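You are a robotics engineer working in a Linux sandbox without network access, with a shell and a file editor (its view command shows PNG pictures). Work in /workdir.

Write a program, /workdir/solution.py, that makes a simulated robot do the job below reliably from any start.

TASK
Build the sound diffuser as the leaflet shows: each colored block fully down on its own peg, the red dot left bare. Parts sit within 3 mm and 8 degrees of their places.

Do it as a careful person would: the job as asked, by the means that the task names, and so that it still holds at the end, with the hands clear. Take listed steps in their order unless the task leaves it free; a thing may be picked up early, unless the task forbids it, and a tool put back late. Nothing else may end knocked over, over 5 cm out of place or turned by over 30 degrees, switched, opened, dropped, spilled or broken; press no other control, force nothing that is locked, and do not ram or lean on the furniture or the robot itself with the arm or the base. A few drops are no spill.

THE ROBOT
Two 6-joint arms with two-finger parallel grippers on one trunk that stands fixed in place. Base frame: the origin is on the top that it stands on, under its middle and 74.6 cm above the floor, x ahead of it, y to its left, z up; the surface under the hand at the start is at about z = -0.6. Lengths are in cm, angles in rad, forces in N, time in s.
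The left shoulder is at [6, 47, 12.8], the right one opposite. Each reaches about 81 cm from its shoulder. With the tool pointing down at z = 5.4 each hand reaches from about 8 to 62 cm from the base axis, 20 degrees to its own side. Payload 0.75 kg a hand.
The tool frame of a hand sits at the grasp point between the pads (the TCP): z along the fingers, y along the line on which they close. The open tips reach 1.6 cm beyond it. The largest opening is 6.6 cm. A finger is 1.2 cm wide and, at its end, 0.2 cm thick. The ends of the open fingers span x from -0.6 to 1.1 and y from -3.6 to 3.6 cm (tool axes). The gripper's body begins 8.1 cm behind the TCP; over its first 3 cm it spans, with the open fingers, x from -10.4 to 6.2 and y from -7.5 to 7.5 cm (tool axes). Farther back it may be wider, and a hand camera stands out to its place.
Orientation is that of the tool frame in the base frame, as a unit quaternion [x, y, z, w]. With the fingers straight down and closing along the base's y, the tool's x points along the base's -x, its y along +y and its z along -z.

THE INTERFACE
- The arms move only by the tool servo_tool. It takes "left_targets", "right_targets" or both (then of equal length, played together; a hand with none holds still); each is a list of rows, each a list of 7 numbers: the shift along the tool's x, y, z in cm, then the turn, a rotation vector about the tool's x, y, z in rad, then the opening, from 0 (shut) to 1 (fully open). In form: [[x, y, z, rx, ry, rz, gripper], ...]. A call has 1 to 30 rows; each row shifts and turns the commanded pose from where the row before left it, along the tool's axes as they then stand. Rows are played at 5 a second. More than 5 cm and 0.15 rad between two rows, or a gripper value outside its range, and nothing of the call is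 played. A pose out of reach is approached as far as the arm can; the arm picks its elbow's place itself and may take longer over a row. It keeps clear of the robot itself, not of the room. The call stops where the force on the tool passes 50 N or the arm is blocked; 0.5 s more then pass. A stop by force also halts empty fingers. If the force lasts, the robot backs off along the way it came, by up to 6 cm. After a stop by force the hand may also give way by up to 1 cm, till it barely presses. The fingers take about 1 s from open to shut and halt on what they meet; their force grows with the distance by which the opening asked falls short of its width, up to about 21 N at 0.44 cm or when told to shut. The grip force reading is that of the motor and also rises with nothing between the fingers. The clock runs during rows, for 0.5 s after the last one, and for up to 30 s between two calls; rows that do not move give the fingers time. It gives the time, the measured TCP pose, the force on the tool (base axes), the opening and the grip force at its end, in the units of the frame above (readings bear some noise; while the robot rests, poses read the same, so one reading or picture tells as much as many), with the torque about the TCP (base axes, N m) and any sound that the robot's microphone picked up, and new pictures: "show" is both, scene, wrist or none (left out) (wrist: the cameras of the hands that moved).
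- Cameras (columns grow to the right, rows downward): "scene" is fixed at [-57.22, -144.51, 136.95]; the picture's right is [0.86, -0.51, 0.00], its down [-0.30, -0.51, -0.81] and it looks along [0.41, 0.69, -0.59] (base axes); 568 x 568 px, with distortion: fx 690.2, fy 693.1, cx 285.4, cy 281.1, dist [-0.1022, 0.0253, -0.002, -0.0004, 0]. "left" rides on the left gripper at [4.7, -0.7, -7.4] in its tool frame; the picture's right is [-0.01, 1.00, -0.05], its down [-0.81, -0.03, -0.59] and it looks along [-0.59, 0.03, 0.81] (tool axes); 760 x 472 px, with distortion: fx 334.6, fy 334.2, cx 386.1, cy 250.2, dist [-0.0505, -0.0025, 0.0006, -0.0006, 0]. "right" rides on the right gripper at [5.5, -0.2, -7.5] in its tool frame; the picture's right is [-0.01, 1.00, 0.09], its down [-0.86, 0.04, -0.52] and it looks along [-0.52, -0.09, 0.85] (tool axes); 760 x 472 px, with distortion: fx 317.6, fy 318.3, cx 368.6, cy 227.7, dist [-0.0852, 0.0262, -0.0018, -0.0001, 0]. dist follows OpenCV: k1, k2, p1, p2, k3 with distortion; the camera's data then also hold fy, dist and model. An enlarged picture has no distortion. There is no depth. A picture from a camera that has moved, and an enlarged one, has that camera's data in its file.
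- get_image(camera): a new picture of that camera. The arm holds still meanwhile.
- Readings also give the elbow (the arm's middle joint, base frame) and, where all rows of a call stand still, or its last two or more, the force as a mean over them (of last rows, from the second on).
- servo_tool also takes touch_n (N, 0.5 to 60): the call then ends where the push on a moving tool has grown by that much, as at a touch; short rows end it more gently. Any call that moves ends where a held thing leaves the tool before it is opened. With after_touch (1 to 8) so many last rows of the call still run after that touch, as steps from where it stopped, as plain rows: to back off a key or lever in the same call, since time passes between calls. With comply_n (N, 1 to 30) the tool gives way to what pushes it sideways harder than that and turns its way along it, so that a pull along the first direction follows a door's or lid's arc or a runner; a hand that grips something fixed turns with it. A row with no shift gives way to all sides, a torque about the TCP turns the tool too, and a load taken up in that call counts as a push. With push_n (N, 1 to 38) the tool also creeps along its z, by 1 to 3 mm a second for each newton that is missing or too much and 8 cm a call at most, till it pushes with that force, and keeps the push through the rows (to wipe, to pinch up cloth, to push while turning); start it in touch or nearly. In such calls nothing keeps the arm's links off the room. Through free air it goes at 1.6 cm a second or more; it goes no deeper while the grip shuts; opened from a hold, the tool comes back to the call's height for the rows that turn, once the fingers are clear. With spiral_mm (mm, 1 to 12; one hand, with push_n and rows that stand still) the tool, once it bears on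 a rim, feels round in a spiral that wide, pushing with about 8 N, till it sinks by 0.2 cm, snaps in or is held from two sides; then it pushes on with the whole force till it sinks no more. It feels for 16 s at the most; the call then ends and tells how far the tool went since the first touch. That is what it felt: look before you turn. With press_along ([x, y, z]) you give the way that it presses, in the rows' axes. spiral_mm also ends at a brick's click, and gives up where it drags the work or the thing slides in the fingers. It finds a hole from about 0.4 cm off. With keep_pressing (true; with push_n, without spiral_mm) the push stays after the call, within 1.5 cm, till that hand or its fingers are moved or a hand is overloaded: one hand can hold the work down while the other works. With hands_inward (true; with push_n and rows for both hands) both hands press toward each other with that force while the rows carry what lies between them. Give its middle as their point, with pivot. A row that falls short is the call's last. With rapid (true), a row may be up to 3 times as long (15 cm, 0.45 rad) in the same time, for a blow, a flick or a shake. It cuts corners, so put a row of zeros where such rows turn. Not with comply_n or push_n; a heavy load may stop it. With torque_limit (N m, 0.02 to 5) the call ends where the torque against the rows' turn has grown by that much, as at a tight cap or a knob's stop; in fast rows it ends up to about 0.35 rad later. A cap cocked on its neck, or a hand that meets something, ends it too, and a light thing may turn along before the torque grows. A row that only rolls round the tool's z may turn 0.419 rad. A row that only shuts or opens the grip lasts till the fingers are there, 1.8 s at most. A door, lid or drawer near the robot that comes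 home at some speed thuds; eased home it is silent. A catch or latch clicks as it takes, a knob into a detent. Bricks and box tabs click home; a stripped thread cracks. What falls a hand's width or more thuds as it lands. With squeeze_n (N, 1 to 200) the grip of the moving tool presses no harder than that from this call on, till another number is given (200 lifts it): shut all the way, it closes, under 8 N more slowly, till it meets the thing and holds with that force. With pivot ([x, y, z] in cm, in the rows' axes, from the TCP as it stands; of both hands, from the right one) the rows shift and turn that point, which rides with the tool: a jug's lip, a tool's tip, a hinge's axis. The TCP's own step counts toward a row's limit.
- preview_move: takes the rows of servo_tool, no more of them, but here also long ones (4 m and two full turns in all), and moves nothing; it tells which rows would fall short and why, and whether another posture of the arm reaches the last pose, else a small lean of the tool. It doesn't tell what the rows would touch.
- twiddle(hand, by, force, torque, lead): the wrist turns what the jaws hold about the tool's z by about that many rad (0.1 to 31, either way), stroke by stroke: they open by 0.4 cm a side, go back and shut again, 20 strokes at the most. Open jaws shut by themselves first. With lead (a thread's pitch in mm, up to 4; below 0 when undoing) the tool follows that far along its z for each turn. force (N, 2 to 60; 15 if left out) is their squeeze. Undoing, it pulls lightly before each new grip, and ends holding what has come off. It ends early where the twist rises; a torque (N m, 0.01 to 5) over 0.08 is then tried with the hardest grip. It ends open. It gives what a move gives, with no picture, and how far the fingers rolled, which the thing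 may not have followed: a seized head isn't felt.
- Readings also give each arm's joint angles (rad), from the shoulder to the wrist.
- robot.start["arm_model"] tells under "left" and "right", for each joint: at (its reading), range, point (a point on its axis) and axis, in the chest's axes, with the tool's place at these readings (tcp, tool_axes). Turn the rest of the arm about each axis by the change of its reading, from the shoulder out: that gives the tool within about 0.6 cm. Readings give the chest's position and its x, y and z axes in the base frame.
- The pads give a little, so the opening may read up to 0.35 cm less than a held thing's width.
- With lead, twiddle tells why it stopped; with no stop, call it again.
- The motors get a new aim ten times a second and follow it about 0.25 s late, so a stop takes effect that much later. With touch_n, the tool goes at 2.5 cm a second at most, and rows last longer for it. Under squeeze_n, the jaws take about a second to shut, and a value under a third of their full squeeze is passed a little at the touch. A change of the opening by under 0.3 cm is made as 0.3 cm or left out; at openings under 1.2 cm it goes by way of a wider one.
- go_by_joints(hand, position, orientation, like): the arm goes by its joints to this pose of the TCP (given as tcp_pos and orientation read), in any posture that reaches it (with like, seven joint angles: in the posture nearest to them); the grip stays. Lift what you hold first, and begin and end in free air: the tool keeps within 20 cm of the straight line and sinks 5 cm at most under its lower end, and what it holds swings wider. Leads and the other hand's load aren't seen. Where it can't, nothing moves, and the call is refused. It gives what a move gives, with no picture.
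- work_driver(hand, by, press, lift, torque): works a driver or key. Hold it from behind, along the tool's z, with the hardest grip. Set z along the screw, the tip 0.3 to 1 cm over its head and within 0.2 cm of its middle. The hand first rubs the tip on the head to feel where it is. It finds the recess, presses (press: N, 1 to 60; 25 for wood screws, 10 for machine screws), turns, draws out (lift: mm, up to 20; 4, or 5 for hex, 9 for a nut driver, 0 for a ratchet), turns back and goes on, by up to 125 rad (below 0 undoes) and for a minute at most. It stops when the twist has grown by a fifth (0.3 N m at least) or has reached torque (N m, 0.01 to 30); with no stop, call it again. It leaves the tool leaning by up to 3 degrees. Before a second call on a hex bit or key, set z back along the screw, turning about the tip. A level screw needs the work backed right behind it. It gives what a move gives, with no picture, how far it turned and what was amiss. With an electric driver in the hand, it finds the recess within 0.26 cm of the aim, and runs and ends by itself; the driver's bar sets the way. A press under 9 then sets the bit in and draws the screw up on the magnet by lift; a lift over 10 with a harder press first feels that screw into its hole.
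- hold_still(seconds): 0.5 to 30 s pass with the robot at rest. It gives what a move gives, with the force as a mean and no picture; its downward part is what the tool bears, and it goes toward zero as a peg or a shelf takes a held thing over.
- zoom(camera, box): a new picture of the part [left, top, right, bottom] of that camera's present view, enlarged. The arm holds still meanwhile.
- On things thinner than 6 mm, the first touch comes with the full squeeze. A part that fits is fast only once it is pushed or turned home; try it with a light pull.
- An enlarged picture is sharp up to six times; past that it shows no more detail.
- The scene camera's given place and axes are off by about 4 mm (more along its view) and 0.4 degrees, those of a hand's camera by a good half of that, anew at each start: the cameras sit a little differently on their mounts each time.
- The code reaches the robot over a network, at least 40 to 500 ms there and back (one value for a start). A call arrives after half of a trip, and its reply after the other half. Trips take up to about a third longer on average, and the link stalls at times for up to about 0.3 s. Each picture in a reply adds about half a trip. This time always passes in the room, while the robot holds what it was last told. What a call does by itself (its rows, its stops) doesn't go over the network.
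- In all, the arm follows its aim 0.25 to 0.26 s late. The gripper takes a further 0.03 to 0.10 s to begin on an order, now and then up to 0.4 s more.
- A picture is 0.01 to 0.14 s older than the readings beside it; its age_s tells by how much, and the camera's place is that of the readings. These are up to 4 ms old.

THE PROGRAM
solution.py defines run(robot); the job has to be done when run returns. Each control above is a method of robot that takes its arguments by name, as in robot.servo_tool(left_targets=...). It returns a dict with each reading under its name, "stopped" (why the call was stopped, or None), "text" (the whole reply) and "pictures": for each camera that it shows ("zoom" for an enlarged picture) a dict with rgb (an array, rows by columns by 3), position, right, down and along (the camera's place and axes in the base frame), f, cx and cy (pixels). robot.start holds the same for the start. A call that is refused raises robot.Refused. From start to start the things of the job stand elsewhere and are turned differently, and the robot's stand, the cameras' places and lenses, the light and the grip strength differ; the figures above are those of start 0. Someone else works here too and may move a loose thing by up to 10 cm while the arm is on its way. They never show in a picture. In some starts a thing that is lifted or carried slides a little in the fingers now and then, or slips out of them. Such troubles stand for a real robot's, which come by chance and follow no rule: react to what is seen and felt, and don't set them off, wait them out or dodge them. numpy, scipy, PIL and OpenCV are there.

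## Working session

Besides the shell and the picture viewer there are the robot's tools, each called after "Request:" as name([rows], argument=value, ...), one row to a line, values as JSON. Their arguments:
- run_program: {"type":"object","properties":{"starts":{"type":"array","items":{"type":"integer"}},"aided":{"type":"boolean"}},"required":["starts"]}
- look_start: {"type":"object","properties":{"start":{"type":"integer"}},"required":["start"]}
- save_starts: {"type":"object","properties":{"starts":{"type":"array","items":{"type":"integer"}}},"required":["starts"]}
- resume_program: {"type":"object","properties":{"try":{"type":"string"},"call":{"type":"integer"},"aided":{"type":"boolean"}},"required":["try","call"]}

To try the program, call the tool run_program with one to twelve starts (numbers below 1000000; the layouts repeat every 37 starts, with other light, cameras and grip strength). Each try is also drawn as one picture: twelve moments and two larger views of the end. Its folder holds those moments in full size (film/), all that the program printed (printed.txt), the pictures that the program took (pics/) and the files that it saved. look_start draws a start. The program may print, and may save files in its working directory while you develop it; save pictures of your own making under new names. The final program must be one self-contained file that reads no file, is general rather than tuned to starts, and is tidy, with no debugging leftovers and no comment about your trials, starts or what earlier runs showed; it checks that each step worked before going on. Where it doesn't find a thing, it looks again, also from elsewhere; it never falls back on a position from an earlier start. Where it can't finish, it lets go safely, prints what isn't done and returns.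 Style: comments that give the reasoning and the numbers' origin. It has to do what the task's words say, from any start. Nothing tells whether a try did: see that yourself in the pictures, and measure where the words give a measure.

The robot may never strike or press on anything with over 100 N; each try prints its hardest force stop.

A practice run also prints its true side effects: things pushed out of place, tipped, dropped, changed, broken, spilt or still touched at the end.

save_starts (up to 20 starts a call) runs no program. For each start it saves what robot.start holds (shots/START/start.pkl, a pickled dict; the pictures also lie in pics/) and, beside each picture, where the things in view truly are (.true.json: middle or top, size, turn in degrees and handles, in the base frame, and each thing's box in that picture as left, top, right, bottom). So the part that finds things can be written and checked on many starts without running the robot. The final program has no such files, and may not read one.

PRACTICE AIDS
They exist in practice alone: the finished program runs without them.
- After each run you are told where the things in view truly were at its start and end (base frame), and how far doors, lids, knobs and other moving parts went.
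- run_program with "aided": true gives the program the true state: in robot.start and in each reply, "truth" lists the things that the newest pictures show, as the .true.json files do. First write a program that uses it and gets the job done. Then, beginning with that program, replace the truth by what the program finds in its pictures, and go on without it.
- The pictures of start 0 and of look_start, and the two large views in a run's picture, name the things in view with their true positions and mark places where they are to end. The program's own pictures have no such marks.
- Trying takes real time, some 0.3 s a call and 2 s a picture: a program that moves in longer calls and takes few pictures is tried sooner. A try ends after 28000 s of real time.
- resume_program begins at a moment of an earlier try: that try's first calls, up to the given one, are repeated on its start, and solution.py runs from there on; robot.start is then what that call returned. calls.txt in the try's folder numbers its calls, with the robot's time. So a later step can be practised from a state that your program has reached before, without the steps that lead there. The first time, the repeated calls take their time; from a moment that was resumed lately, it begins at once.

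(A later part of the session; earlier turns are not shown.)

```bash
cd /workdir && cat src/70_job.py | head -420
```

```text
# ---------------------------------------------------------------- the job

# Points of the table that each hand looks at in turn. The views overlap and cover all that the arms reach.
SURVEY = ([(54, 38), (36, 40), (14, 38), (6, 16), (18, 22), (20, 6), (32, 18), (38, 8), (50, 20)],
          [(60, -16), (46, -18), (30, -20), (10, -20), (10, -4), (30, -4), (46, -4), (62, 0)])
SEARCH = list(itertools.product((16, 46), (-20, 8, 36)))     # where to look for a block that has gone missing


class GiveUp(Exception):
    """The job cannot be carried further."""


class Job:
    def __init__(self, robot):
        self.arms = [Arm(robot, side) for side in ("left", "right")]
        self.world, self.plan = None, {}
        self.focus = np.zeros(3)       # where the work was last going on
        self.aim = None                # the tool pose that the present step leads to

    # ---- looking

    def survey(self):
        """Map the table and read the leaflet, looking again from other places if either fails."""
        def swing_to(T):
            stopped = arm.drive.follow(swing(arm.linkage, arm.drive.reading, T))
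            if stopped:           # a picture from where the hand has got to serves as well
                print("While looking round:", stopped)

        for arm in self.arms:
            swing_to(arm.above(arm.tool, arm.rest[2, 3]))
            swing_to(arm.rest)
        views = []
        for aside in ((0, 0), (5, -4), (-4, 5)):
            for arm, targets in zip(self.arms, SURVEY):
                own = []
                for target in targets:
                    swing_to(arm.viewpoint(np.add(target, aside)))
                    own.append(arm.eye.view())
                swing_to(arm.rest)
                if arm.eye.white is None:
                    arm.eye.set_up(own)
                for view in own:
                    view.prepare()
                views += own
            world, placed = map_table(views)
            leaflet = world and read_leaflet(world, placed)
            if leaflet:
                self.world, (self.plan, sheet) = world, leaflet
                world.fixtures = [sheet] + STANDS + walls(world, sheet)
                world.clutter = map_clutter(world, placed)
                return
        raise GiveUp("the leaflet's chart could not be read" if world else "the panel was not found")

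    def look(self, arm):
        """Take a picture, and fit to it the block in the hand, the hand's pose and the things around."""
        view = arm.eye.view()
        view.prepare()
        if self.has_lost_block(arm):
            raise Mishap("the block is no longer in the fingers")
        if arm.load:
            share, hold = fit_hold(view, arm.load.kind, arm.expected_hold, self.world.scale)
            arm.hold_is_sure = share > 0.5
            if arm.hold_is_sure:
                arm.hold = hold
                # Weak fits that each began at the last one would add up their errors.
                if shows_side(arm.eye, hold, self.world.scale) or slid_by(arm.expected_hold, hold, 0.2):
                    arm.expected_hold = hold
            arm.load.T = view.tool @ arm.hold
        locate(self.world, view, ((1.2, 0), (1.2, 2), (2, 0)))
        if arm.load:
            arm.load.T = view.tool @ arm.hold
            # When this view is used again the block will be elsewhere, so what it hides is marked now.
            hidden = grown(view.silhouette([arm.load], self.world.scale), 2)
            view.rim, view.blind = view.rim | hidden, view.blind | hidden
        return view

    def confirm(self, view, bodies):
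        """Make sure that the bodies are where they should be, by the share of their edges that the view shows.

        A cream block in the hand's shadow may show only half of them.
        """
        # Any other block that has clearly gone from its place may now stand in the way.
        others = [([block], 0.2) for block in self.world.in_state("loose") if not self.world.setbacks]
        for group, least in [(bodies, 0.4 if bodies[0].kind == "cream" else 0.55)] + others:
            count, share = agreement(self.world, view, group)
            if count > 20 and share < least:
                self.focus = group[0].T[:3, 3]
                raise Mishap(f"{group[0].name} is not where it was")

    def look_at(self, target, merit):
        """Look from the best camera place by merit(places). A hand that holds a block does the looking itself."""
        arms = [arm for arm in self.arms if arm.load] or self.arms
        _, T, arm = max(((*arm.vantage(self.world, target, merit), arm) for arm in arms),
                        key=lambda option: option[0] - 0.2 * option[2].resting)
        if T is None:
            return []
        self.use(arm)
        arm.travel(self.world, T)
        if not arm.load:
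            arm.drive.set_opening(FULL_OPENING)
        return [self.look(arm)]

    def take_stock(self):
        """Find out anew where things are: round the last place of work and, while any is missing, farther off."""
        def novelty(cameras):
            apart = [norm(cameras - view.camera[:3, 3], axis=1) for view in views[-5:]]
            return np.min([np.full(len(cameras), 25)] + apart, axis=0) / 25 + unit(cameras - target)[:, 2]

        world, views = self.world, []
        for arm in self.arms:
            self.has_lost_block(arm)
        farther = sorted(SEARCH, key=lambda place: norm(place - self.focus[:2]))
        for place in [self.focus, self.focus, world.panel.T[:3, 3]] + farther:
            target, earlier = np.r_[place[:2], world.table + 3], len(views)
            for _ in range(3):
                views += self.look_at(target, novelty)
            if len(views) > earlier:
                check_panel(world, views[earlier:])
                revise(world, views[-6:], target, self.plan)
                self.recheck_seats(views[earlier:])
                if not any(world.missing(colour) for colour in COUNT):
                    break
        for block in world.in_state("askew"):
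            for _ in range(3):
                if not block.hole_known:
                    target = block.middle(world.scale)
                    views += self.look_at(target, lambda at: 4 * end_in_sight(world, block, at) + novelty(at))
                    find_hole(world, views[-6:], block)

    def recheck_seats(self, views):
        """Later work may have tilted a block on its peg. One that shows well and can be got at is pressed again."""
        world = self.world
        for block in world.in_state("seated"):
            before = block.T
            fit_on_peg(world, views, block)
            count, share = edges_found(views, [block], world.bodies(), world.scale)
            aside, high = seating_error(world, block)
            wrong = count > 35 and share > 0.8 and max(aside, high - 0.05) > leeway(block) + 0.04
            if wrong and pressing_pose(world, self.arms, block)[0]:
                block.state = "proud"
            else:
                block.T = before

    # ---- handling

    def use(self, arm):
        """The arms work in turn: the other one gets out of the way."""
        for other in self.arms:
            if other is not arm and not other.resting:
                other.travel(self.world, other.rest)

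    def has_lost_block(self, arm):
        """The jaws shut further once a block has slipped out. Where it went, only pictures can tell."""
        width = BLOCK * self.world.scale
        lost = arm.load is not None and arm.drive.width < width - 0.7
        if lost:
            self.world.blocks.remove(arm.load)
            self.focus, arm.load = arm.tool[:3, 3], None
            arm.drive.set_opening(width + FINGER_GAP)
        return lost

    def take(self, move):
        arm, block, world = move.arm, move.block, self.world
        turn, self.focus = inverse(block.T) @ move.start, block.middle(world.scale)
        # The hand comes down in the plane of its jaws.
        way = unit(UP - move.start[2, 1] * move.start[:3, 1])

        def grasp(rise=0.0):
            return shift(*rise * way) @ block.T @ turn @ inverse(move.hold)

        self.aim = grasp()
        self.use(arm)
        # Things may have been moved: look from above the tallest of them, and again from just over the block.
        arm.travel(world, arm.above(grasp(3.5), max(grasp(7)[2, 3], world.table + 15)))
        opening = opening_for(move.hold, world.scale) - block.hemmed_in * FINGER_GAP / 2
        arm.drive.set_opening(opening)
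        self.confirm(self.look(arm), [block])
        arm.settle(grasp(3.5), 0.4)
        self.confirm(self.look(arm), [block])
        arm.settle(grasp(3.5), 0.2)
        arm.settle(grasp(), 0.2)
        arm.drive.set_opening(0)
        # The pads give by up to 0.35 cm. Across its short axis a cream block is 0.5 cm narrower.
        if not BLOCK * world.scale - 0.42 < arm.drive.width < opening - 0.4:
            arm.drive.set_opening(opening)
            world.blocks.remove(block)
            raise Mishap(f"the fingers have not got hold of {block.name}")
        arm.load, arm.has_missed = block, False
        arm.hold = arm.expected_hold = inverse(arm.tool) @ block.T @ turn
        block.state, block.hemmed_in = "held", False
        arm.go(shift(*1.5 * way) @ arm.tool)
        self.look(arm)

    def let_go(self, arm, T, cell=None):
        block, arm.load = arm.load, None
        block.T, block.cell, block.state = T, cell, "proud" if cell else "loose" if T[2, 2] > 0.95 else "askew"
        arm.drive.set_opening(opening_for(arm.hold, self.world.scale))
        arm.go(shift(z=3.5) @ arm.tool)

    def set_down(self, move):
        """Put the held block on the table."""
        arm = move.arm
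        arm.travel(self.world, shift(z=2.5) @ move.goal @ inverse(arm.hold))
        # The last aim lies a little too low, so that the block surely bears on the table when it is let go.
        for rise in (0.8, -0.25):
            self.look(arm)
            if has_slid(move):
                return
            try:
                arm.go(shift(z=rise) @ move.goal @ inverse(arm.hold), speed=3.0)
            except Mishap:        # it has touched down early
                break
        self.let_go(arm, move.goal)

    def offset(self, move):
        """How the held block lies against its seat, from a new picture."""
        world, view = self.world, self.look(move.arm)
        if recount_pegs(world, view):
            raise Mishap("the panel has been moved")
        self.confirm(view, [world.panel] + world.in_state("seated"))
        return difference(move.block.T, world.seat(move.cell, move.goal))

    def line_up(self, move, rise):
        """Bring the held block to that height over its seat, by pictures that show both. False if it has slid."""
        arm, world = move.arm, self.world
        for _ in range(5):
            arm.settle(shift(z=rise) @ world.seat(move.cell, move.goal) @ inverse(arm.hold), 0.08, speed=5.0)
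            off = self.offset(move) - np.r_[rise * UP, 0, 0, 0]
            if has_slid(move):
                return False
            # The peg's chamfer takes up about 2.5 mm; half of that is left for the way down.
            if norm(off[:2]) < 0.13 and abs(off[2]) < 0.35 and norm(off[3:]) < 0.025:
                break
        if norm(off[:2]) > 0.25 or norm(off[3:]) > 0.05:
            raise Mishap("the block could not be lined up")
        return True

    def insert(self, move):
        """Push the held block home on its peg."""
        arm, world = move.arm, self.world
        entry, peg = entry_height(world, move.cell), PEG_HEIGHT * world.scale

        def tool_at(rise):
            return shift(z=rise) @ world.seat(move.cell, move.goal) @ inverse(arm.hold)

        arm.travel(world, tool_at(entry + 1))
        self.offset(move)
        # The gap to its neighbours is 3 mm, so it is lined up above each one's top.
        rises = np.arange(entry, peg + 2, -2.5 * world.scale)
        if has_slid(move) or not all(self.line_up(move, rise) for rise in rises):
            return
        for _ in range(3):
            if not self.line_up(move, peg + 0.6):
                return
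            arm.go(tool_at(peg - 0.45), speed=2.5)
            self.look(arm)
            off = difference(move.block.T, world.seat(move.cell, move.goal))
            # Once the peg is in the hole there is no way back: the panel would come up with the block.
            if off[2] < peg - 0.25 or (norm(off[:2]) < 0.25 and norm(off[3:]) < 0.06):
                break
        else:
            raise Mishap("the hole has missed the peg")
        # A hole that has found the peg slides over its 2 mm chamfer with next to no force.
        felt_home = arm.push_down(tool_at(0), 10, 24, gate=peg - 0.13)
        self.let_go(arm, world.seat(move.cell, move.goal), move.cell)
        self.check_seat(arm, move.block, felt_home)

    def press(self, block):
        """Press on the top of a block that the grip alone did not get home. A push fit takes 28 N at most."""
        world, self.focus = self.world, block.T[:3, 3]
        block.presses += 1
        arm, T = pressing_pose(world, self.arms, block)
        if not arm:
            raise Mishap(f"no hand can get at {block.name} to press it down")
        top = pressing_point(block, world.scale)
        off = apply(block.T, top) - apply(world.seat(block.cell, block.T), top)
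        self.aim = T
        self.use(arm)
        arm.drive.set_opening(0)
        arm.travel(world, shift(*off + 2 * UP) @ T)
        arm.settle(shift(*off + 0.4 * UP) @ T, 0.15, speed=3.0)
        felt_home = arm.push_down(T, 27, 33, off[:2])
        arm.go(shift(z=max(2, entry_height(world, block.cell) - top[2])) @ arm.tool)
        arm.drive.set_opening(FULL_OPENING)
        self.check_seat(arm, block, felt_home)

    def check_seat(self, arm, block, felt_home):
        """Measure how a block sits on its peg, and count it as seated if it is fully down and upright."""
        world, views = self.world, [self.look(arm)]
        # From here a cream block shows little but its top. Its lean is clear only from where a side shows too.
        for turn in (0, 0.8, -0.8, 2.4, -2.4) if block.kind == "cream" else ():
            T = shift(*apply(pose((yaw_of(arm.tool) + turn) * UP), (4, 0, 1))) @ arm.tool
            if arm.is_free(world, T, 1.5):
                arm.go(T)
                views.append(self.look(arm))
                break
        if not fit_on_peg(world, views, block):
            world.blocks.remove(block)
            raise Mishap("the block has not stayed on its peg")
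        aside, high = seating_error(world, block)
        # The picture gives the height only to about 1 mm, so a firm stop that the hand has felt counts as well.
        if max(aside, high - 0.05 * felt_home) < leeway(block):
            block.T, block.state, world.setbacks = world.seat(block.cell, block.T), "seated", []
        elif block.presses > 1 and high > 0.8 * PEG_HEIGHT:
            block.state, block.cell, block.presses, block.hole_known = "askew", None, 0, False
            raise Mishap("the block does not go onto its peg")
        else:
            place_block(world, block, self.plan)

    # ---- the whole

    def open_cells(self, colour):
        filled = [block.cell for block in self.world.in_state("seated")]
        return [cell for cell in PEG_CELLS if self.plan[cell] == colour and cell not in filled]

    def unfinished(self):
        """The colours that still have a peg to be filled, in the leaflet's order."""
        return [colour for colour in HEIGHT if self.open_cells(colour)]

    def step(self):
        """Do the next thing: bring on the block in the hand, press one that stands proud, or fetch another."""
        world, colour = self.world, self.unfinished()[0]
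        holder = next((arm for arm in self.arms if arm.load), None)
        blocks = [block for block in world.in_state("loose", "askew") if block.kind == colour]
        if holder:
            move = onward_move(world, holder, self.open_cells(colour) if holder.load.kind == colour else [])
        elif world.in_state("proud"):
            return self.press(world.in_state("proud")[0])
        elif blocks:
            move = next_move(world, self.arms, blocks, self.open_cells(colour))
        else:
            raise Mishap(f"one of the {colour} blocks is missing")
        if not move.arm:
            raise Mishap(f"there is no way to get any {colour} block to its peg")
        if not holder:
            self.take(move)
        if not has_slid(move):
            self.focus, self.aim = move.goal[:3, 3], move.goal @ inverse(move.hold)
            (self.insert if move.cell else self.set_down)(move)

    def build(self):
        self.survey()
        world, self.focus = self.world, self.world.panel.T[:3, 3]
        in_doubt = any(world.missing(colour) for colour in COUNT)
        for _ in range(8 * len(PEG_CELLS)):
            try:
                self.aim = None
                if in_doubt or not self.unfinished():      # the finished work, too, is looked over once more
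                    self.take_stock()
                if not self.unfinished():
                    return
                in_doubt = False
                self.step()
            except Mishap as mishap:
                in_doubt = True
                world.setbacks.append(self.aim)
                if len(world.setbacks) > 9:
                    raise GiveUp(mishap) from None
                print("Looking again:", mishap)
        raise GiveUp("too many steps were needed")

    def withdraw(self):
        """Put down what is still held, and take both hands away."""
        for arm in self.arms:
            for _ in range(4):
                try:
                    if arm.load and not self.has_lost_block(arm):
                        move = onward_move(self.world, arm, [])
                        if move.arm:
                            self.set_down(move)
                    elif not arm.resting:
                        arm.travel(self.world, arm.rest)
                except Mishap as mishap:
                    print("While withdrawing:", mishap)


def run(robot):
    job = Job(robot)
    try:
        job.build()
        print("The diffuser is built.")
    except (GiveUp, robot.Refused) as reason:
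        print("Not finished:", reason)
        for colour in job.unfinished() if job.world else COUNT:
            print(f"Not every {colour} block is down on its peg.")
    if job.world:
        job.withdraw()
```

```bash
cd /workdir && cat src/47_track.py src/50_arm.py
```

```text
# ---------------------------------------------------------------- keeping track

def refit_block(views, kind, T, screens, scale, slack, spread, anchor):
    """Fit a block from the pose T. While edges stay unmatched, search by steps up to that spread about the anchor.

    Returns the share of its edges that was found, and its pose.
    """
    def fitted(guess):
        body = Body(kind, guess)
        fit_body(views, body, screens, scale, slack, (6, 4, 3, 2, 2), anchor)
        return edges_found(views, [body], screens, scale)[1], body.T

    best = fitted(T)
    for steps in np.outer((0.25, 1), spread):
        if best[0] < 0.85:
            guesses = stepped(T, anchor, np.random.default_rng(0).normal(0, steps, (3000, 6)))
            depths = [view.expected(screens, scale)[0] + 0.3 for view in views]
            other = fitted(best_pose(views, SHAPES[kind], guesses, scale, steps / 4, anchor, depths)[1])
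            best = other if other[0] > best[0] + 0.1 else best
    return best


def is_square(holds):
    """Whether the jaws lie flat on two sides of a block that has this pose, or these, in tool axes."""
    return holds[..., 1, 1] > np.cos(0.1)


def shows_side(eye, hold, scale):
    """Whether the camera sees a side of the held block. Its top alone gives its lean only to about 3 degrees."""
    return abs(apply(inverse(hold), eye.mount[:3, 3])[0]) > BLOCK * scale / 2 + 0.15


def slid_by(before, after, distance):
    """Whether a held block has moved by more than that distance at the pads, or has swung by over 0.1 rad."""
    return (norm(apply(inverse(after), PADS) - apply(inverse(before), PADS)) > distance
            or norm(difference(after, before)[3:]) > 0.1)


def fit_hold(view, kind, hold, scale):
    """What refit_block() gives for the block in the fingers, in tool axes. It can slide and swing between the pads."""
    tool, view.tool = view.tool, np.eye(4)
    # The jaws centre a block, and mostly they square it up as well.
    squared = pose((0, np.arctan2(hold[0, 2], hold[2, 2]), 0), hold[:3, 3] * (1, 0, 1))
    fits = [refit_block([view], kind, start, [], scale, (0.3, 0.08, 0.3, twist, 0.05, twist),
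                        (0.6, 0.03, 0.6, twist, 0.25, twist), apply(inverse(start), PADS))
            for start, twist in [(squared, 0.015)] + ([] if is_square(hold) else [(hold, 0.08)])]
    view.tool = tool
    return max(fits, key=lambda fit: fit[0])


def fit_on_peg(world, views, block):
    """Fit a block that was left on a peg, where it may stand proud or cocked. Returns whether it is there."""
    seat = world.seat(block.cell, block.T)
    # The hole has under a millimetre of play, but a block can lean about its peg by 0.25 rad.
    share, block.T = refit_block(views, block.kind, seat, world.others(block), world.scale,
                                 slack=(0.06, 0.06, 0.3, 0.05, 0.05, 0.04), spread=(0.15, 0.15, 0.6, 0.12, 0.12, 0.05),
                                 anchor=PEG_HEIGHT / 2 * UP)
    # A fit that sinks into the panel has matched something else.
    return share > 0.5 and block.T[2, 3] > seat[2, 3] - 0.35


def seating_error(world, block):
    """How far a block's middle lies beside and above its place on the peg. A lean counts as lying beside it."""
    half = HEIGHT[block.kind] * world.scale / 2
    off = difference(block.T @ shift(z=half), world.seat(block.cell, block.T) @ shift(z=half))
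    return max(norm(off[:2]), norm(off[3:5]) * max(half, 3)), off[2]


def leeway(block):
    """The seating error that is let pass: under half of the task's 3 mm, and more once pressing has been tried."""
    return 0.12 + 0.03 * block.presses


def place_block(world, block, plan):
    """Give a newly found block its state: upright on the table, caught on a peg meant for it, or askew."""
    block.state, block.cell = "askew", None
    if block.T[2, 2] > 0.99 and block.T[2, 3] < world.table + 0.6:
        block.T, block.state = pose(yaw_of(block.T) * UP, (*block.middle(world.scale)[:2], world.table)), "loose"
    for cell in PEG_CELLS:
        off = difference(block.T, world.seat(cell, block.T))
        # Level with the peg's top, the hole has to be well over it; lower down, it must have found the peg.
        caught = norm(off[:2]) < 0.4 and abs(off[5]) < 0.2 or norm(off[:2]) < 1 and off[2] < 0.7 * PEG_HEIGHT
        if plan[cell] == block.kind and caught and off[2] < 1.5 * PEG_HEIGHT and norm(off[3:5]) < 0.3:
            block.state, block.cell = "proud", cell


def odd_places(world, views, scenes, colour, around):
    """Up to four points in space where the views agree on something of that colour that the world doesn't hold."""
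    grid = np.moveaxis(np.mgrid[-20:21, -20:21, 1:18], 0, -1) + (*around[:2], world.table)
    votes = np.zeros(grid.shape[:3])
    for view, (depths, colours) in zip(views, scenes):
        known = np.zeros_like(view.edges)
        known[view.index(visible_edges(view, world.bodies(), world.bodies(), world.scale, spacing=3)[2])] = True
        # A thing is odd by its colour or, like cream on the table, by lying between edges that nothing explains.
        odd = ~grown(~grown(view.edges & ~grown(known, 4) & ~view.blind, 25), 24)
        odd |= ~np.take_along_axis(view.classes, colours[None], 0)[0]
        at = view.index(view.project(grid))
        shown = ~view.blind[at] & (norm(grid - view.camera[:3, 3], axis=-1) < depths[at])
        votes += shown * np.where(view.classes[COLOURS.index(colour)], odd, -1)[at]
    votes = ndimage.uniform_filter(votes, 3) * (world.room(grid, world.bodies()) > 1)
    places = []
    while len(places) < 4 and votes.max() > 0.8:
        places.append(grid.reshape(-1, 3)[ndimage.gaussian_filter(np.maximum(votes, 0) ** 4, 1).argmax()])
        votes[norm(grid - places[-1], axis=-1) < 4.5] = 0
    return places


def stray_blocks(world, views, colour, around):
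    """Blocks of that colour in any attitude, as they may lie after a fall, that roughly fit all the views."""
    shape, scale, random = SHAPES[colour], world.scale, np.random.default_rng(0)
    scenes = [view.expected(world.bodies(), scale) for view in views]
    half, depths = shape.boxes[0, 1] * scale, [scene[0] + 0.3 for scene in scenes]
    for place in odd_places(world, views, scenes, colour, around):
        anchors = random.normal(0, 0.6, (8000, 3)) + np.outer(random.uniform(1.5, 2 * half[2] - 1.5, 8000), UP)
        guesses = poses_through(Rotation.from_quat(random.normal(size=(8000, 4))), anchors, place)
        lowest = guesses[:, 2, 3] + guesses[:, 2, 2] * half[2] - abs(guesses[:, 2, :3]) @ half
        guesses[:, 2, 3] += np.maximum(world.table - lowest, 0)
        _, T = best_pose(views, shape, guesses, scale, (0.4, 0.4, 0.6, 0.15, 0.15, 0.15), half * UP, depths, keep=5)
        yield Body(colour, T)


def overlap(world, block, others):
    """How deep a block would reach into the table or into the other bodies."""
    points = apply(block.T, block.shape.spot_places[:, 0] * world.scale)
    points = np.vstack([points, (points + block.middle(world.scale)) / 2])
    boxes = [(body.T, *body.shape.boxes[0] * world.scale) for body in others]
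    depths = [-box_distance(points, T @ pose(at=centre), half) for T, centre, half in boxes]
    return max(np.max(depths), world.table - points[:, 2].min())


def could_lie_there(world, block):
    """A block lies over the table and bears on it, on another block or on the pegs, without reaching into them."""
    return within_reach(block.middle(world.scale)) and -PEG_HEIGHT - 1 < overlap(world, block, world.bodies()) < 0.5


def find_missing(world, views, colour, around):
    """The best supported block of that colour that the world doesn't hold yet, or None."""
    flat = (block for view in views for lying in (False, True) for _, block in find_blocks(world, view, colour, lying))
    best, most = None, 12
    for candidates in (flat, stray_blocks(world, views, colour, around)):
        for block in candidates:
            fit_body(views, block, world.bodies(), world.scale, SLACK["askew"])
            votes = support(world, views, block)
            if votes > most and could_lie_there(world, block):
                best, most = block, votes
        if best and edges_found(views, [best], world.bodies(), world.scale)[1] > 0.8:
            break
    return best


def find_hole(world, views, block):
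    """Turn a block's pose so that its hole is where the views show it, or opposite an end that they show plain."""
    def turned(T, turn):
        return T @ pose(at=middle) @ pose(turn) @ pose(at=-middle)

    def hole_votes(T):
        facing_it = [view for view in views if unit(T[:3, 3] - view.camera[:3, 3]) @ T[:3, 2] > 0.3]
        count, share = edges_found(facing_it, [Body("hole", T)], others, world.scale, spacing=3)
        return count * (share - 0.3)

    middle, others = block.shape.boxes[0, 0] * world.scale, world.others(block)
    options = []
    # A cream block is so nearly a cube that any of its axes may have been taken for the short one.
    for turn in np.pi / 2 * np.eye(3)[[2, 0, 1] if block.kind == "cream" else [2]]:
        body = Body(block.kind, turned(block.T, turn))
        fit_body(views, body, others, world.scale, SLACK["askew"])
        share, ends = edges_found(views, [body], others, world.scale)[1], [body.T, turned(body.T, (0, np.pi, 0))]
        votes = [hole_votes(T) for T in ends]
        lead = votes[0] - votes[1]
        likely = 0.1 * (abs(body.T[2, 2]) > 0.99) - max(overlap(world, body, others) - 0.1, 0)
        options.append((share + likely + max(*votes, 0) / 30, ends[int(lead < 0)], abs(lead) > 3 and max(votes) > -2))
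    _, block.T, block.hole_known = max(options, key=lambda option: option[0])


def end_in_sight(world, block, cameras):
    """How squarely each camera place faces an end of the block, where nothing stands between."""
    (T, half), others, merits = block.box(world.scale), world.others(block), []
    for way in (-1, 1):
        end = apply(T, way * half * UP)
        sights = unit(cameras - end)
        lines = end + np.linspace(sights, 15 * sights, 15, axis=1)
        merits.append(way * sights @ T[:3, 2] * (world.room(lines, others).min(1) > 0.3))
    return np.max(merits, axis=0)


def recount_pegs(world, view):
    """A panel that was moved by whole pitches still fits most edges. Follow it if so, and return whether it was."""
    def move(pitches):
        for body, T in zip(riders, places):
            body.T = shift(*places[0][:3, :2] @ pitches * PITCH * world.scale) @ T

    riders = [world.panel] + world.in_state("seated")
    places, merits = [body.T for body in riders], {}
    for pitches in itertools.product(range(-2, 3), repeat=2):
        move(pitches)
        count, share = agreement(world, view, riders)
        # The rim and one row of pegs are a quarter of the edges. Another place has to gain about half of that.
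        merits[pitches] = (share - 0.12) * (count > 100) if any(pitches) else share + 1e-3
    best = max(merits, key=merits.get)
    move(best)
    return any(best)


def check_panel(world, views):
    """Follow the panel if it has been moved, which someone may do by up to 10 cm."""
    def share():
        return edges_found(views, [world.panel] + world.in_state("seated"), world.bodies(), world.scale)

    places, (count, before) = [body.T for body in world.bodies()], share()
    if count > 60 and before < 0.75:
        refind_panel(world, views, 12)
        if share()[1] > max(before + 0.1, 0.45):
            for view in views:
                locate(world, view)
        else:
            for body, T in zip(world.bodies(), places):
                body.T = T


def revise(world, views, around, plan):
    """Drop the blocks that fresh views don't show where they were, and look for all that are missing."""
    def doubtful(block):
        count, share = edges_found(views, [block], world.bodies(), world.scale)
        if block.state == "seated":        # its lower edges lie in dark gaps, and it doesn't come off by itself
            return count > 60 and share < 0.25
        return block.state != "held" and count > 20 and (share < 0.65 or support(world, views, block) < 0)

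    doubted = [block for block in world.blocks if doubtful(block)]
    world.blocks = [block for block in world.blocks if block not in doubted]
    for colour in reversed(HEIGHT):
        while world.missing(colour) and (block := find_missing(world, views, colour, around)):
            find_hole(world, views, block)
            place_block(world, block, plan)
            world.blocks.append(block)
    # Some were only hidden by a block that had fallen in front of them.
    for block in doubted:
        possible = world.missing(block.kind) and overlap(world, block, world.bodies()) < 0.5
        if possible and support(world, views, block) > -5:
            world.blocks.append(block)
# ---------------------------------------------------------------- the arms

class Linkage:
    """Closed-form kinematics of one arm, with the lengths and ranges of its arm_model.

    Joints: waist azimuth, upper arm from the vertical, elbow bend, forearm roll, wrist bend, tool roll.
    """

    def __init__(self, model, chest):
        point, at = np.array(model["point"]), model["at"]
        self.shoulder = point[1] + chest
        upper, fore = point[3] - point[1], point[5] - point[3]
        self.upper, self.fore, self.hand = norm(upper), norm(fore), norm(model["tcp"] - point[5])
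        # The upper arm is cranked, so its line is offset against the shoulder and elbow readings.
        self.crank = at[3] - np.arccos(unit(upper) @ unit(fore))
        self.limits = np.array(model["range"])[[0, 1, 3, 4, 5, 6]] + self.crank * np.c_[[0, 1, -1, 0, 0, 0]]
        # The upper arm stays over its own base plate. A straight elbow or wrist is singular, so both stay bent.
        self.limits[[1, 2, 4], 0] = -0.35, 0.15, 0.15

    def joints(self, T):
        """Joint angles for one tool pose or a stack of them (a straight elbow if out of reach)."""
        wrist = T[..., :3, 3] - self.hand * T[..., :3, 2] - self.shoulder
        span, a, b = norm(wrist, axis=-1), self.upper, self.fore
        waist = np.arctan2(wrist[..., 1], wrist[..., 0])
        elbow = np.arccos(np.clip((span ** 2 - a * a - b * b) / (2 * a * b), -1, 1))
        upper = np.arccos(wrist[..., 2] / span) - np.arctan2(b * np.sin(elbow), a + b * np.cos(elbow))
        forearm = Rotation.from_euler("ZY", np.stack([waist, upper + elbow], -1)).as_matrix()
        M = np.swapaxes(forearm, -1, -2) @ T[..., :3, :3]
        return np.stack([waist, upper, elbow, np.arctan2(M[..., 1, 2], M[..., 0, 2]),
                         np.arccos(np.clip(M[..., 2, 2], -1, 1)), np.arctan2(M[..., 2, 1], -M[..., 2, 0])], -1)

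    def _frames(self, q):
        steps = [pose(q[0] * UP, self.shoulder), pose((0, q[1], 0)), pose((0, q[2], 0), self.upper * UP),
                 pose(q[3] * UP, self.fore * UP), pose((0, q[4], 0)), pose(q[5] * UP, self.hand * UP)]
        return np.array(list(itertools.accumulate(steps, np.matmul)))

    def tool(self, q):
        return self._frames(q)[-1]

    def axes(self, q):
        """Each joint's axis, and a point on it."""
        frames = self._frames(q)
        return frames[np.arange(6), :3, [2, 1, 1, 2, 1, 2]], frames[:, :3, 3]

    def spine(self, T):
        """Points along the forearm and the outer half of the upper arm, for a stack of tool poses."""
        waist, upper = self.joints(T)[:, :2].T
        along = np.c_[np.sin(upper) * np.cos(waist), np.sin(upper) * np.sin(waist), np.cos(upper)]
        elbow = self.shoulder + self.upper * along
        wrist = T[:, :3, 3] - self.hand * T[:, :3, 2]
        return np.hstack([np.linspace(wrist, elbow, 10, axis=1), np.linspace(elbow, self.shoulder, 9, axis=1)[:, 1:5]])

    def margin(self, T, offsets=0.0):
        """Angle by which the joint nearest to a limit stays inside it."""
        q = wrap(self.joints(T) - offsets)
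        # The plate is narrow, and a wall may stand beside it: outwards, the crank may lean 0.17 rad (5 cm) at most.
        sideways = 0.17 - (q[..., 1] - self.crank) * np.sin(q[..., 0]) * np.sign(self.shoulder[1])
        return np.minimum(np.minimum(q - self.limits[:, 0], self.limits[:, 1] - q).min(-1), sideways)


class Drive:
    """Moves one arm along tool poses as the motors read them, making up for joint friction.

    A joint sticks until its command leads it by a dead band, so whenever a joint has to reverse,
    its command is first thrown across that band.
    """

    STIFFNESS = np.array([45, 240, 210, 60, 32, 10]) * 100   # N cm/rad: the motors' torque against their lag

    def __init__(self, robot, side):
        self.robot, self.side = robot, side
        self.linkage = Linkage(robot.start["arm_model"][side], robot.start["chest position"])
        self.band = np.array([2.0, 14.0, 5.0, 1.5, 2.0, 2.0]) * 1e-3   # rad; first guess, refined in follow()
        self.heading = np.zeros(6)                                    # way each joint was last driven
        self.grip = 1.0
        self._read(robot.start)
        self._assume_free()

    def _read(self, reply):
        self.reply = reply
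        self.reading = pose(Rotation.from_quat(reply[self.side + "_orientation"]).as_matrix(),
                            reply[self.side + "_tcp_pos"])
        self.width, self.force = reply[self.side + "_grip_width"], np.array(reply[self.side + "_force"])

    def _burden(self, q):
        """Each joint's friction against that at 45 cm reach. The shoulder's grows with the weight that it bears."""
        reach = self.linkage.upper * np.sin(q[1]) + self.linkage.fore * np.sin(q[1] + q[2])
        return np.array([1, reach / 45, 1, 1, 1, 1])

    def _free_lead(self, q):
        """By how much the commands lead the joints in free air: the dead band, and the shoulder's sag."""
        return self._burden(q) * (self.band * self.heading - (0, 0.009, 0, 0, 0, 0))

    def _assume_free(self):
        """The robot's own command can't be read, but in free air it follows from the reading."""
        q = self.linkage.joints(self.reading)
        self.command = self.linkage.tool(q + self._free_lead(q))

    def _strain(self):
        """By how much more the commands lead than they would in free air."""
        q = self.linkage.joints(self.reading)
        return wrap(self.linkage.joints(self.command) - q) - self._free_lead(q)

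    def _send(self, commands, rest):
        """Play one command a row, then rest for some rows. Returns why the robot stopped early, or None."""
        rows = []
        for command in commands:
            step = difference(command, self.command)
            parts = int(max(norm(step[:3]) / 4.9, norm(step[3:]) / 0.145)) + 1   # a row's limits
            for _ in range(parts):
                rows.append([*(step.reshape(2, 3) @ self.command[:3, :3] / parts).ravel().tolist(), self.grip])
                self.command = moved(self.command, step / parts)
        rows += [[0.0] * 6 + [self.grip]] * rest
        for i in range(0, len(rows), 30):
            self._read(self.robot.servo_tool(**{self.side + "_targets": rows[i:i + 30]}))
            if self.reply["stopped"]:
                # A stop puts the robot's command where the tool is.
                self.command, self.heading = self.reading, np.zeros(6)
                return self.reply["stopped"]
        return None

    def set_opening(self, opening):
        grip = float(np.clip(opening / FULL_OPENING, 0, 1))
        if grip != self.grip:
            self.grip = grip
            self._send([], 2)

    def follow(self, path):
        """Go through the readings, one a row. Returns what kept the arm from getting to the last, or None."""
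        self._assume_free()
        start, heading = self.reading, self.heading.copy()
        first = self.linkage.joints(start)
        extreme, commands = first.copy(), []
        for q in self.linkage.joints(np.array(path)):
            # The motors move in steps of 1.5 mrad, so a smaller reversal is not worth a throw.
            going = (abs(q - extreme) > 1.5e-3) | ((q - extreme) * self.heading > 0)
            self.heading[going], extreme[going] = np.sign(q - extreme)[going], q[going]
            commands.append(self.linkage.tool(q + self._free_lead(q)))
        stopped = self._send(commands, 1)
        if stopped:
            return stopped
        way, miss = difference(path[-1], start)[:3], difference(self.reading, path[-1])[:3]
        # Friction and sag leave a few millimetres, and 3 % of a long way. More means that something is in the way.
        landed = way[2] < 0 and miss[2] > 0.9 + 0.05 * norm(way) and self.force[2] > 0
        if landed or norm(miss) > 2.5 + 0.03 * norm(way):
            self.relax()
            return "the arm was held up"
        if norm(way) < 6:         # each joint that was clearly reversed has measured its dead band
            reversed_ = (self.heading * heading < 0) & (abs(extreme - first) > 4e-3)
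            shortfall = np.clip(self._strain() * self.heading, -0.01, 0.01)
            self.band = np.clip(self.band + 0.06 * reversed_ * shortfall, 0, 0.025)
        return None

    def _give(self, tool):
        """How far each joint yields for each newton with which the finger tips press down, with the tool there."""
        axes, origins = self.linkage.axes(self.linkage.joints(tool))
        return -np.cross(axes, apply(tool, PADS) - origins)[:, 2] / self.STIFFNESS

    def bear_down(self, aim, force, tool):
        """Press harder by that force, and steer towards the reading `aim`; `tool` is the tool's true pose.

        Each joint is given its own share of the load. A command that merely lies lower would make
        the soft arm stretch out and drag the panel along.
        """
        # The joints' friction changes with the load, which draws the tool in by about 0.1 mm a newton.
        out = 0.01 * force * unit((tool[:3, 3] - self.linkage.shoulder)[:2])
        q = self.linkage.joints(shift(*out) @ moved(self.reading, 0.6 * difference(aim, self.reading)))
        return self._send([self.linkage.tool(q + self._free_lead(q) + self._strain() + force * self._give(tool))], 0)

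    def pressing(self):
        """The downward force that the joints' strain amounts to; it is steadier than the force reading."""
        give = self._give(self.reading)
        return (self._strain() * self.STIFFNESS) @ give / ((give * self.STIFFNESS) @ give)

    def relax(self):
        """Take the load off, unless the robot has already given way by itself."""
        if self.pressing() < 25 or self.force[2] > 0.3 * self.pressing():
            q = self.linkage.joints(self.reading)
            free = q + self._free_lead(q)
            self._send([self.linkage.tool(free + share * self._strain()) for share in (0.6, 0.3, 0)], 0)


def easing(rows):
    """Fractions of the way, row by row, for a move that would take `rows` rows at its top speed."""
    n = int(np.ceil(rows + min(3 * rows, 2) + 1e-9))
    speed = np.minimum(np.minimum(np.arange(n) + 1.5, np.arange(n, 0, -1) - 0.4) / 2.5, 1)
    return np.cumsum(speed) / speed.sum()


def straight(A, B, speed=10.0):
    """Poses along the straight line from A to B; speed in cm/s at five rows a second."""
    step = difference(B, A)
    return [moved(A, f * step) for f in easing(max(norm(step[:3]) * 5 / speed, norm(step[3:]) / 0.12))]


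def swing(linkage, A, B, turning=(0, 1), speed=17.0):
    """Poses from A to B round the shoulder. The tool turns on the given part of the way, within its joint's range."""
    def polar(T):
        q, out = linkage.joints(T), T[:3, 3] - linkage.shoulder
        azimuth = np.arctan2(out[1], out[0])
        return np.r_[azimuth, norm(out[:2]), out[2], T[:3, 2] @ pose(azimuth * UP)[:3, :3], q[5]]

    def at(v):
        z = unit(v[3:6])
        y = unit(np.cross(z, [-1, 0, 0]))
        T = pose(v[0] * UP, linkage.shoulder) @ pose(np.c_[np.cross(y, z), y, z], (v[1], 0, v[2]))
        return T @ pose((v[6] - linkage.joints(T)[5]) * UP)

    a, b = polar(A), polar(B)
    turn = abs(b[6] - a[6]) + abs(b[0] - a[0]) / 2 + norm(b[3:6] - a[3:6])
    rows = max(norm(B[:3, 3] - A[:3, 3]) * 5 / speed, turn / 0.12 / np.ptp(turning))
    return [at(a + np.repeat([f, np.interp(f, turning, (0, 1))], (3, 4)) * (b - a)) for f in easing(rows)]
```

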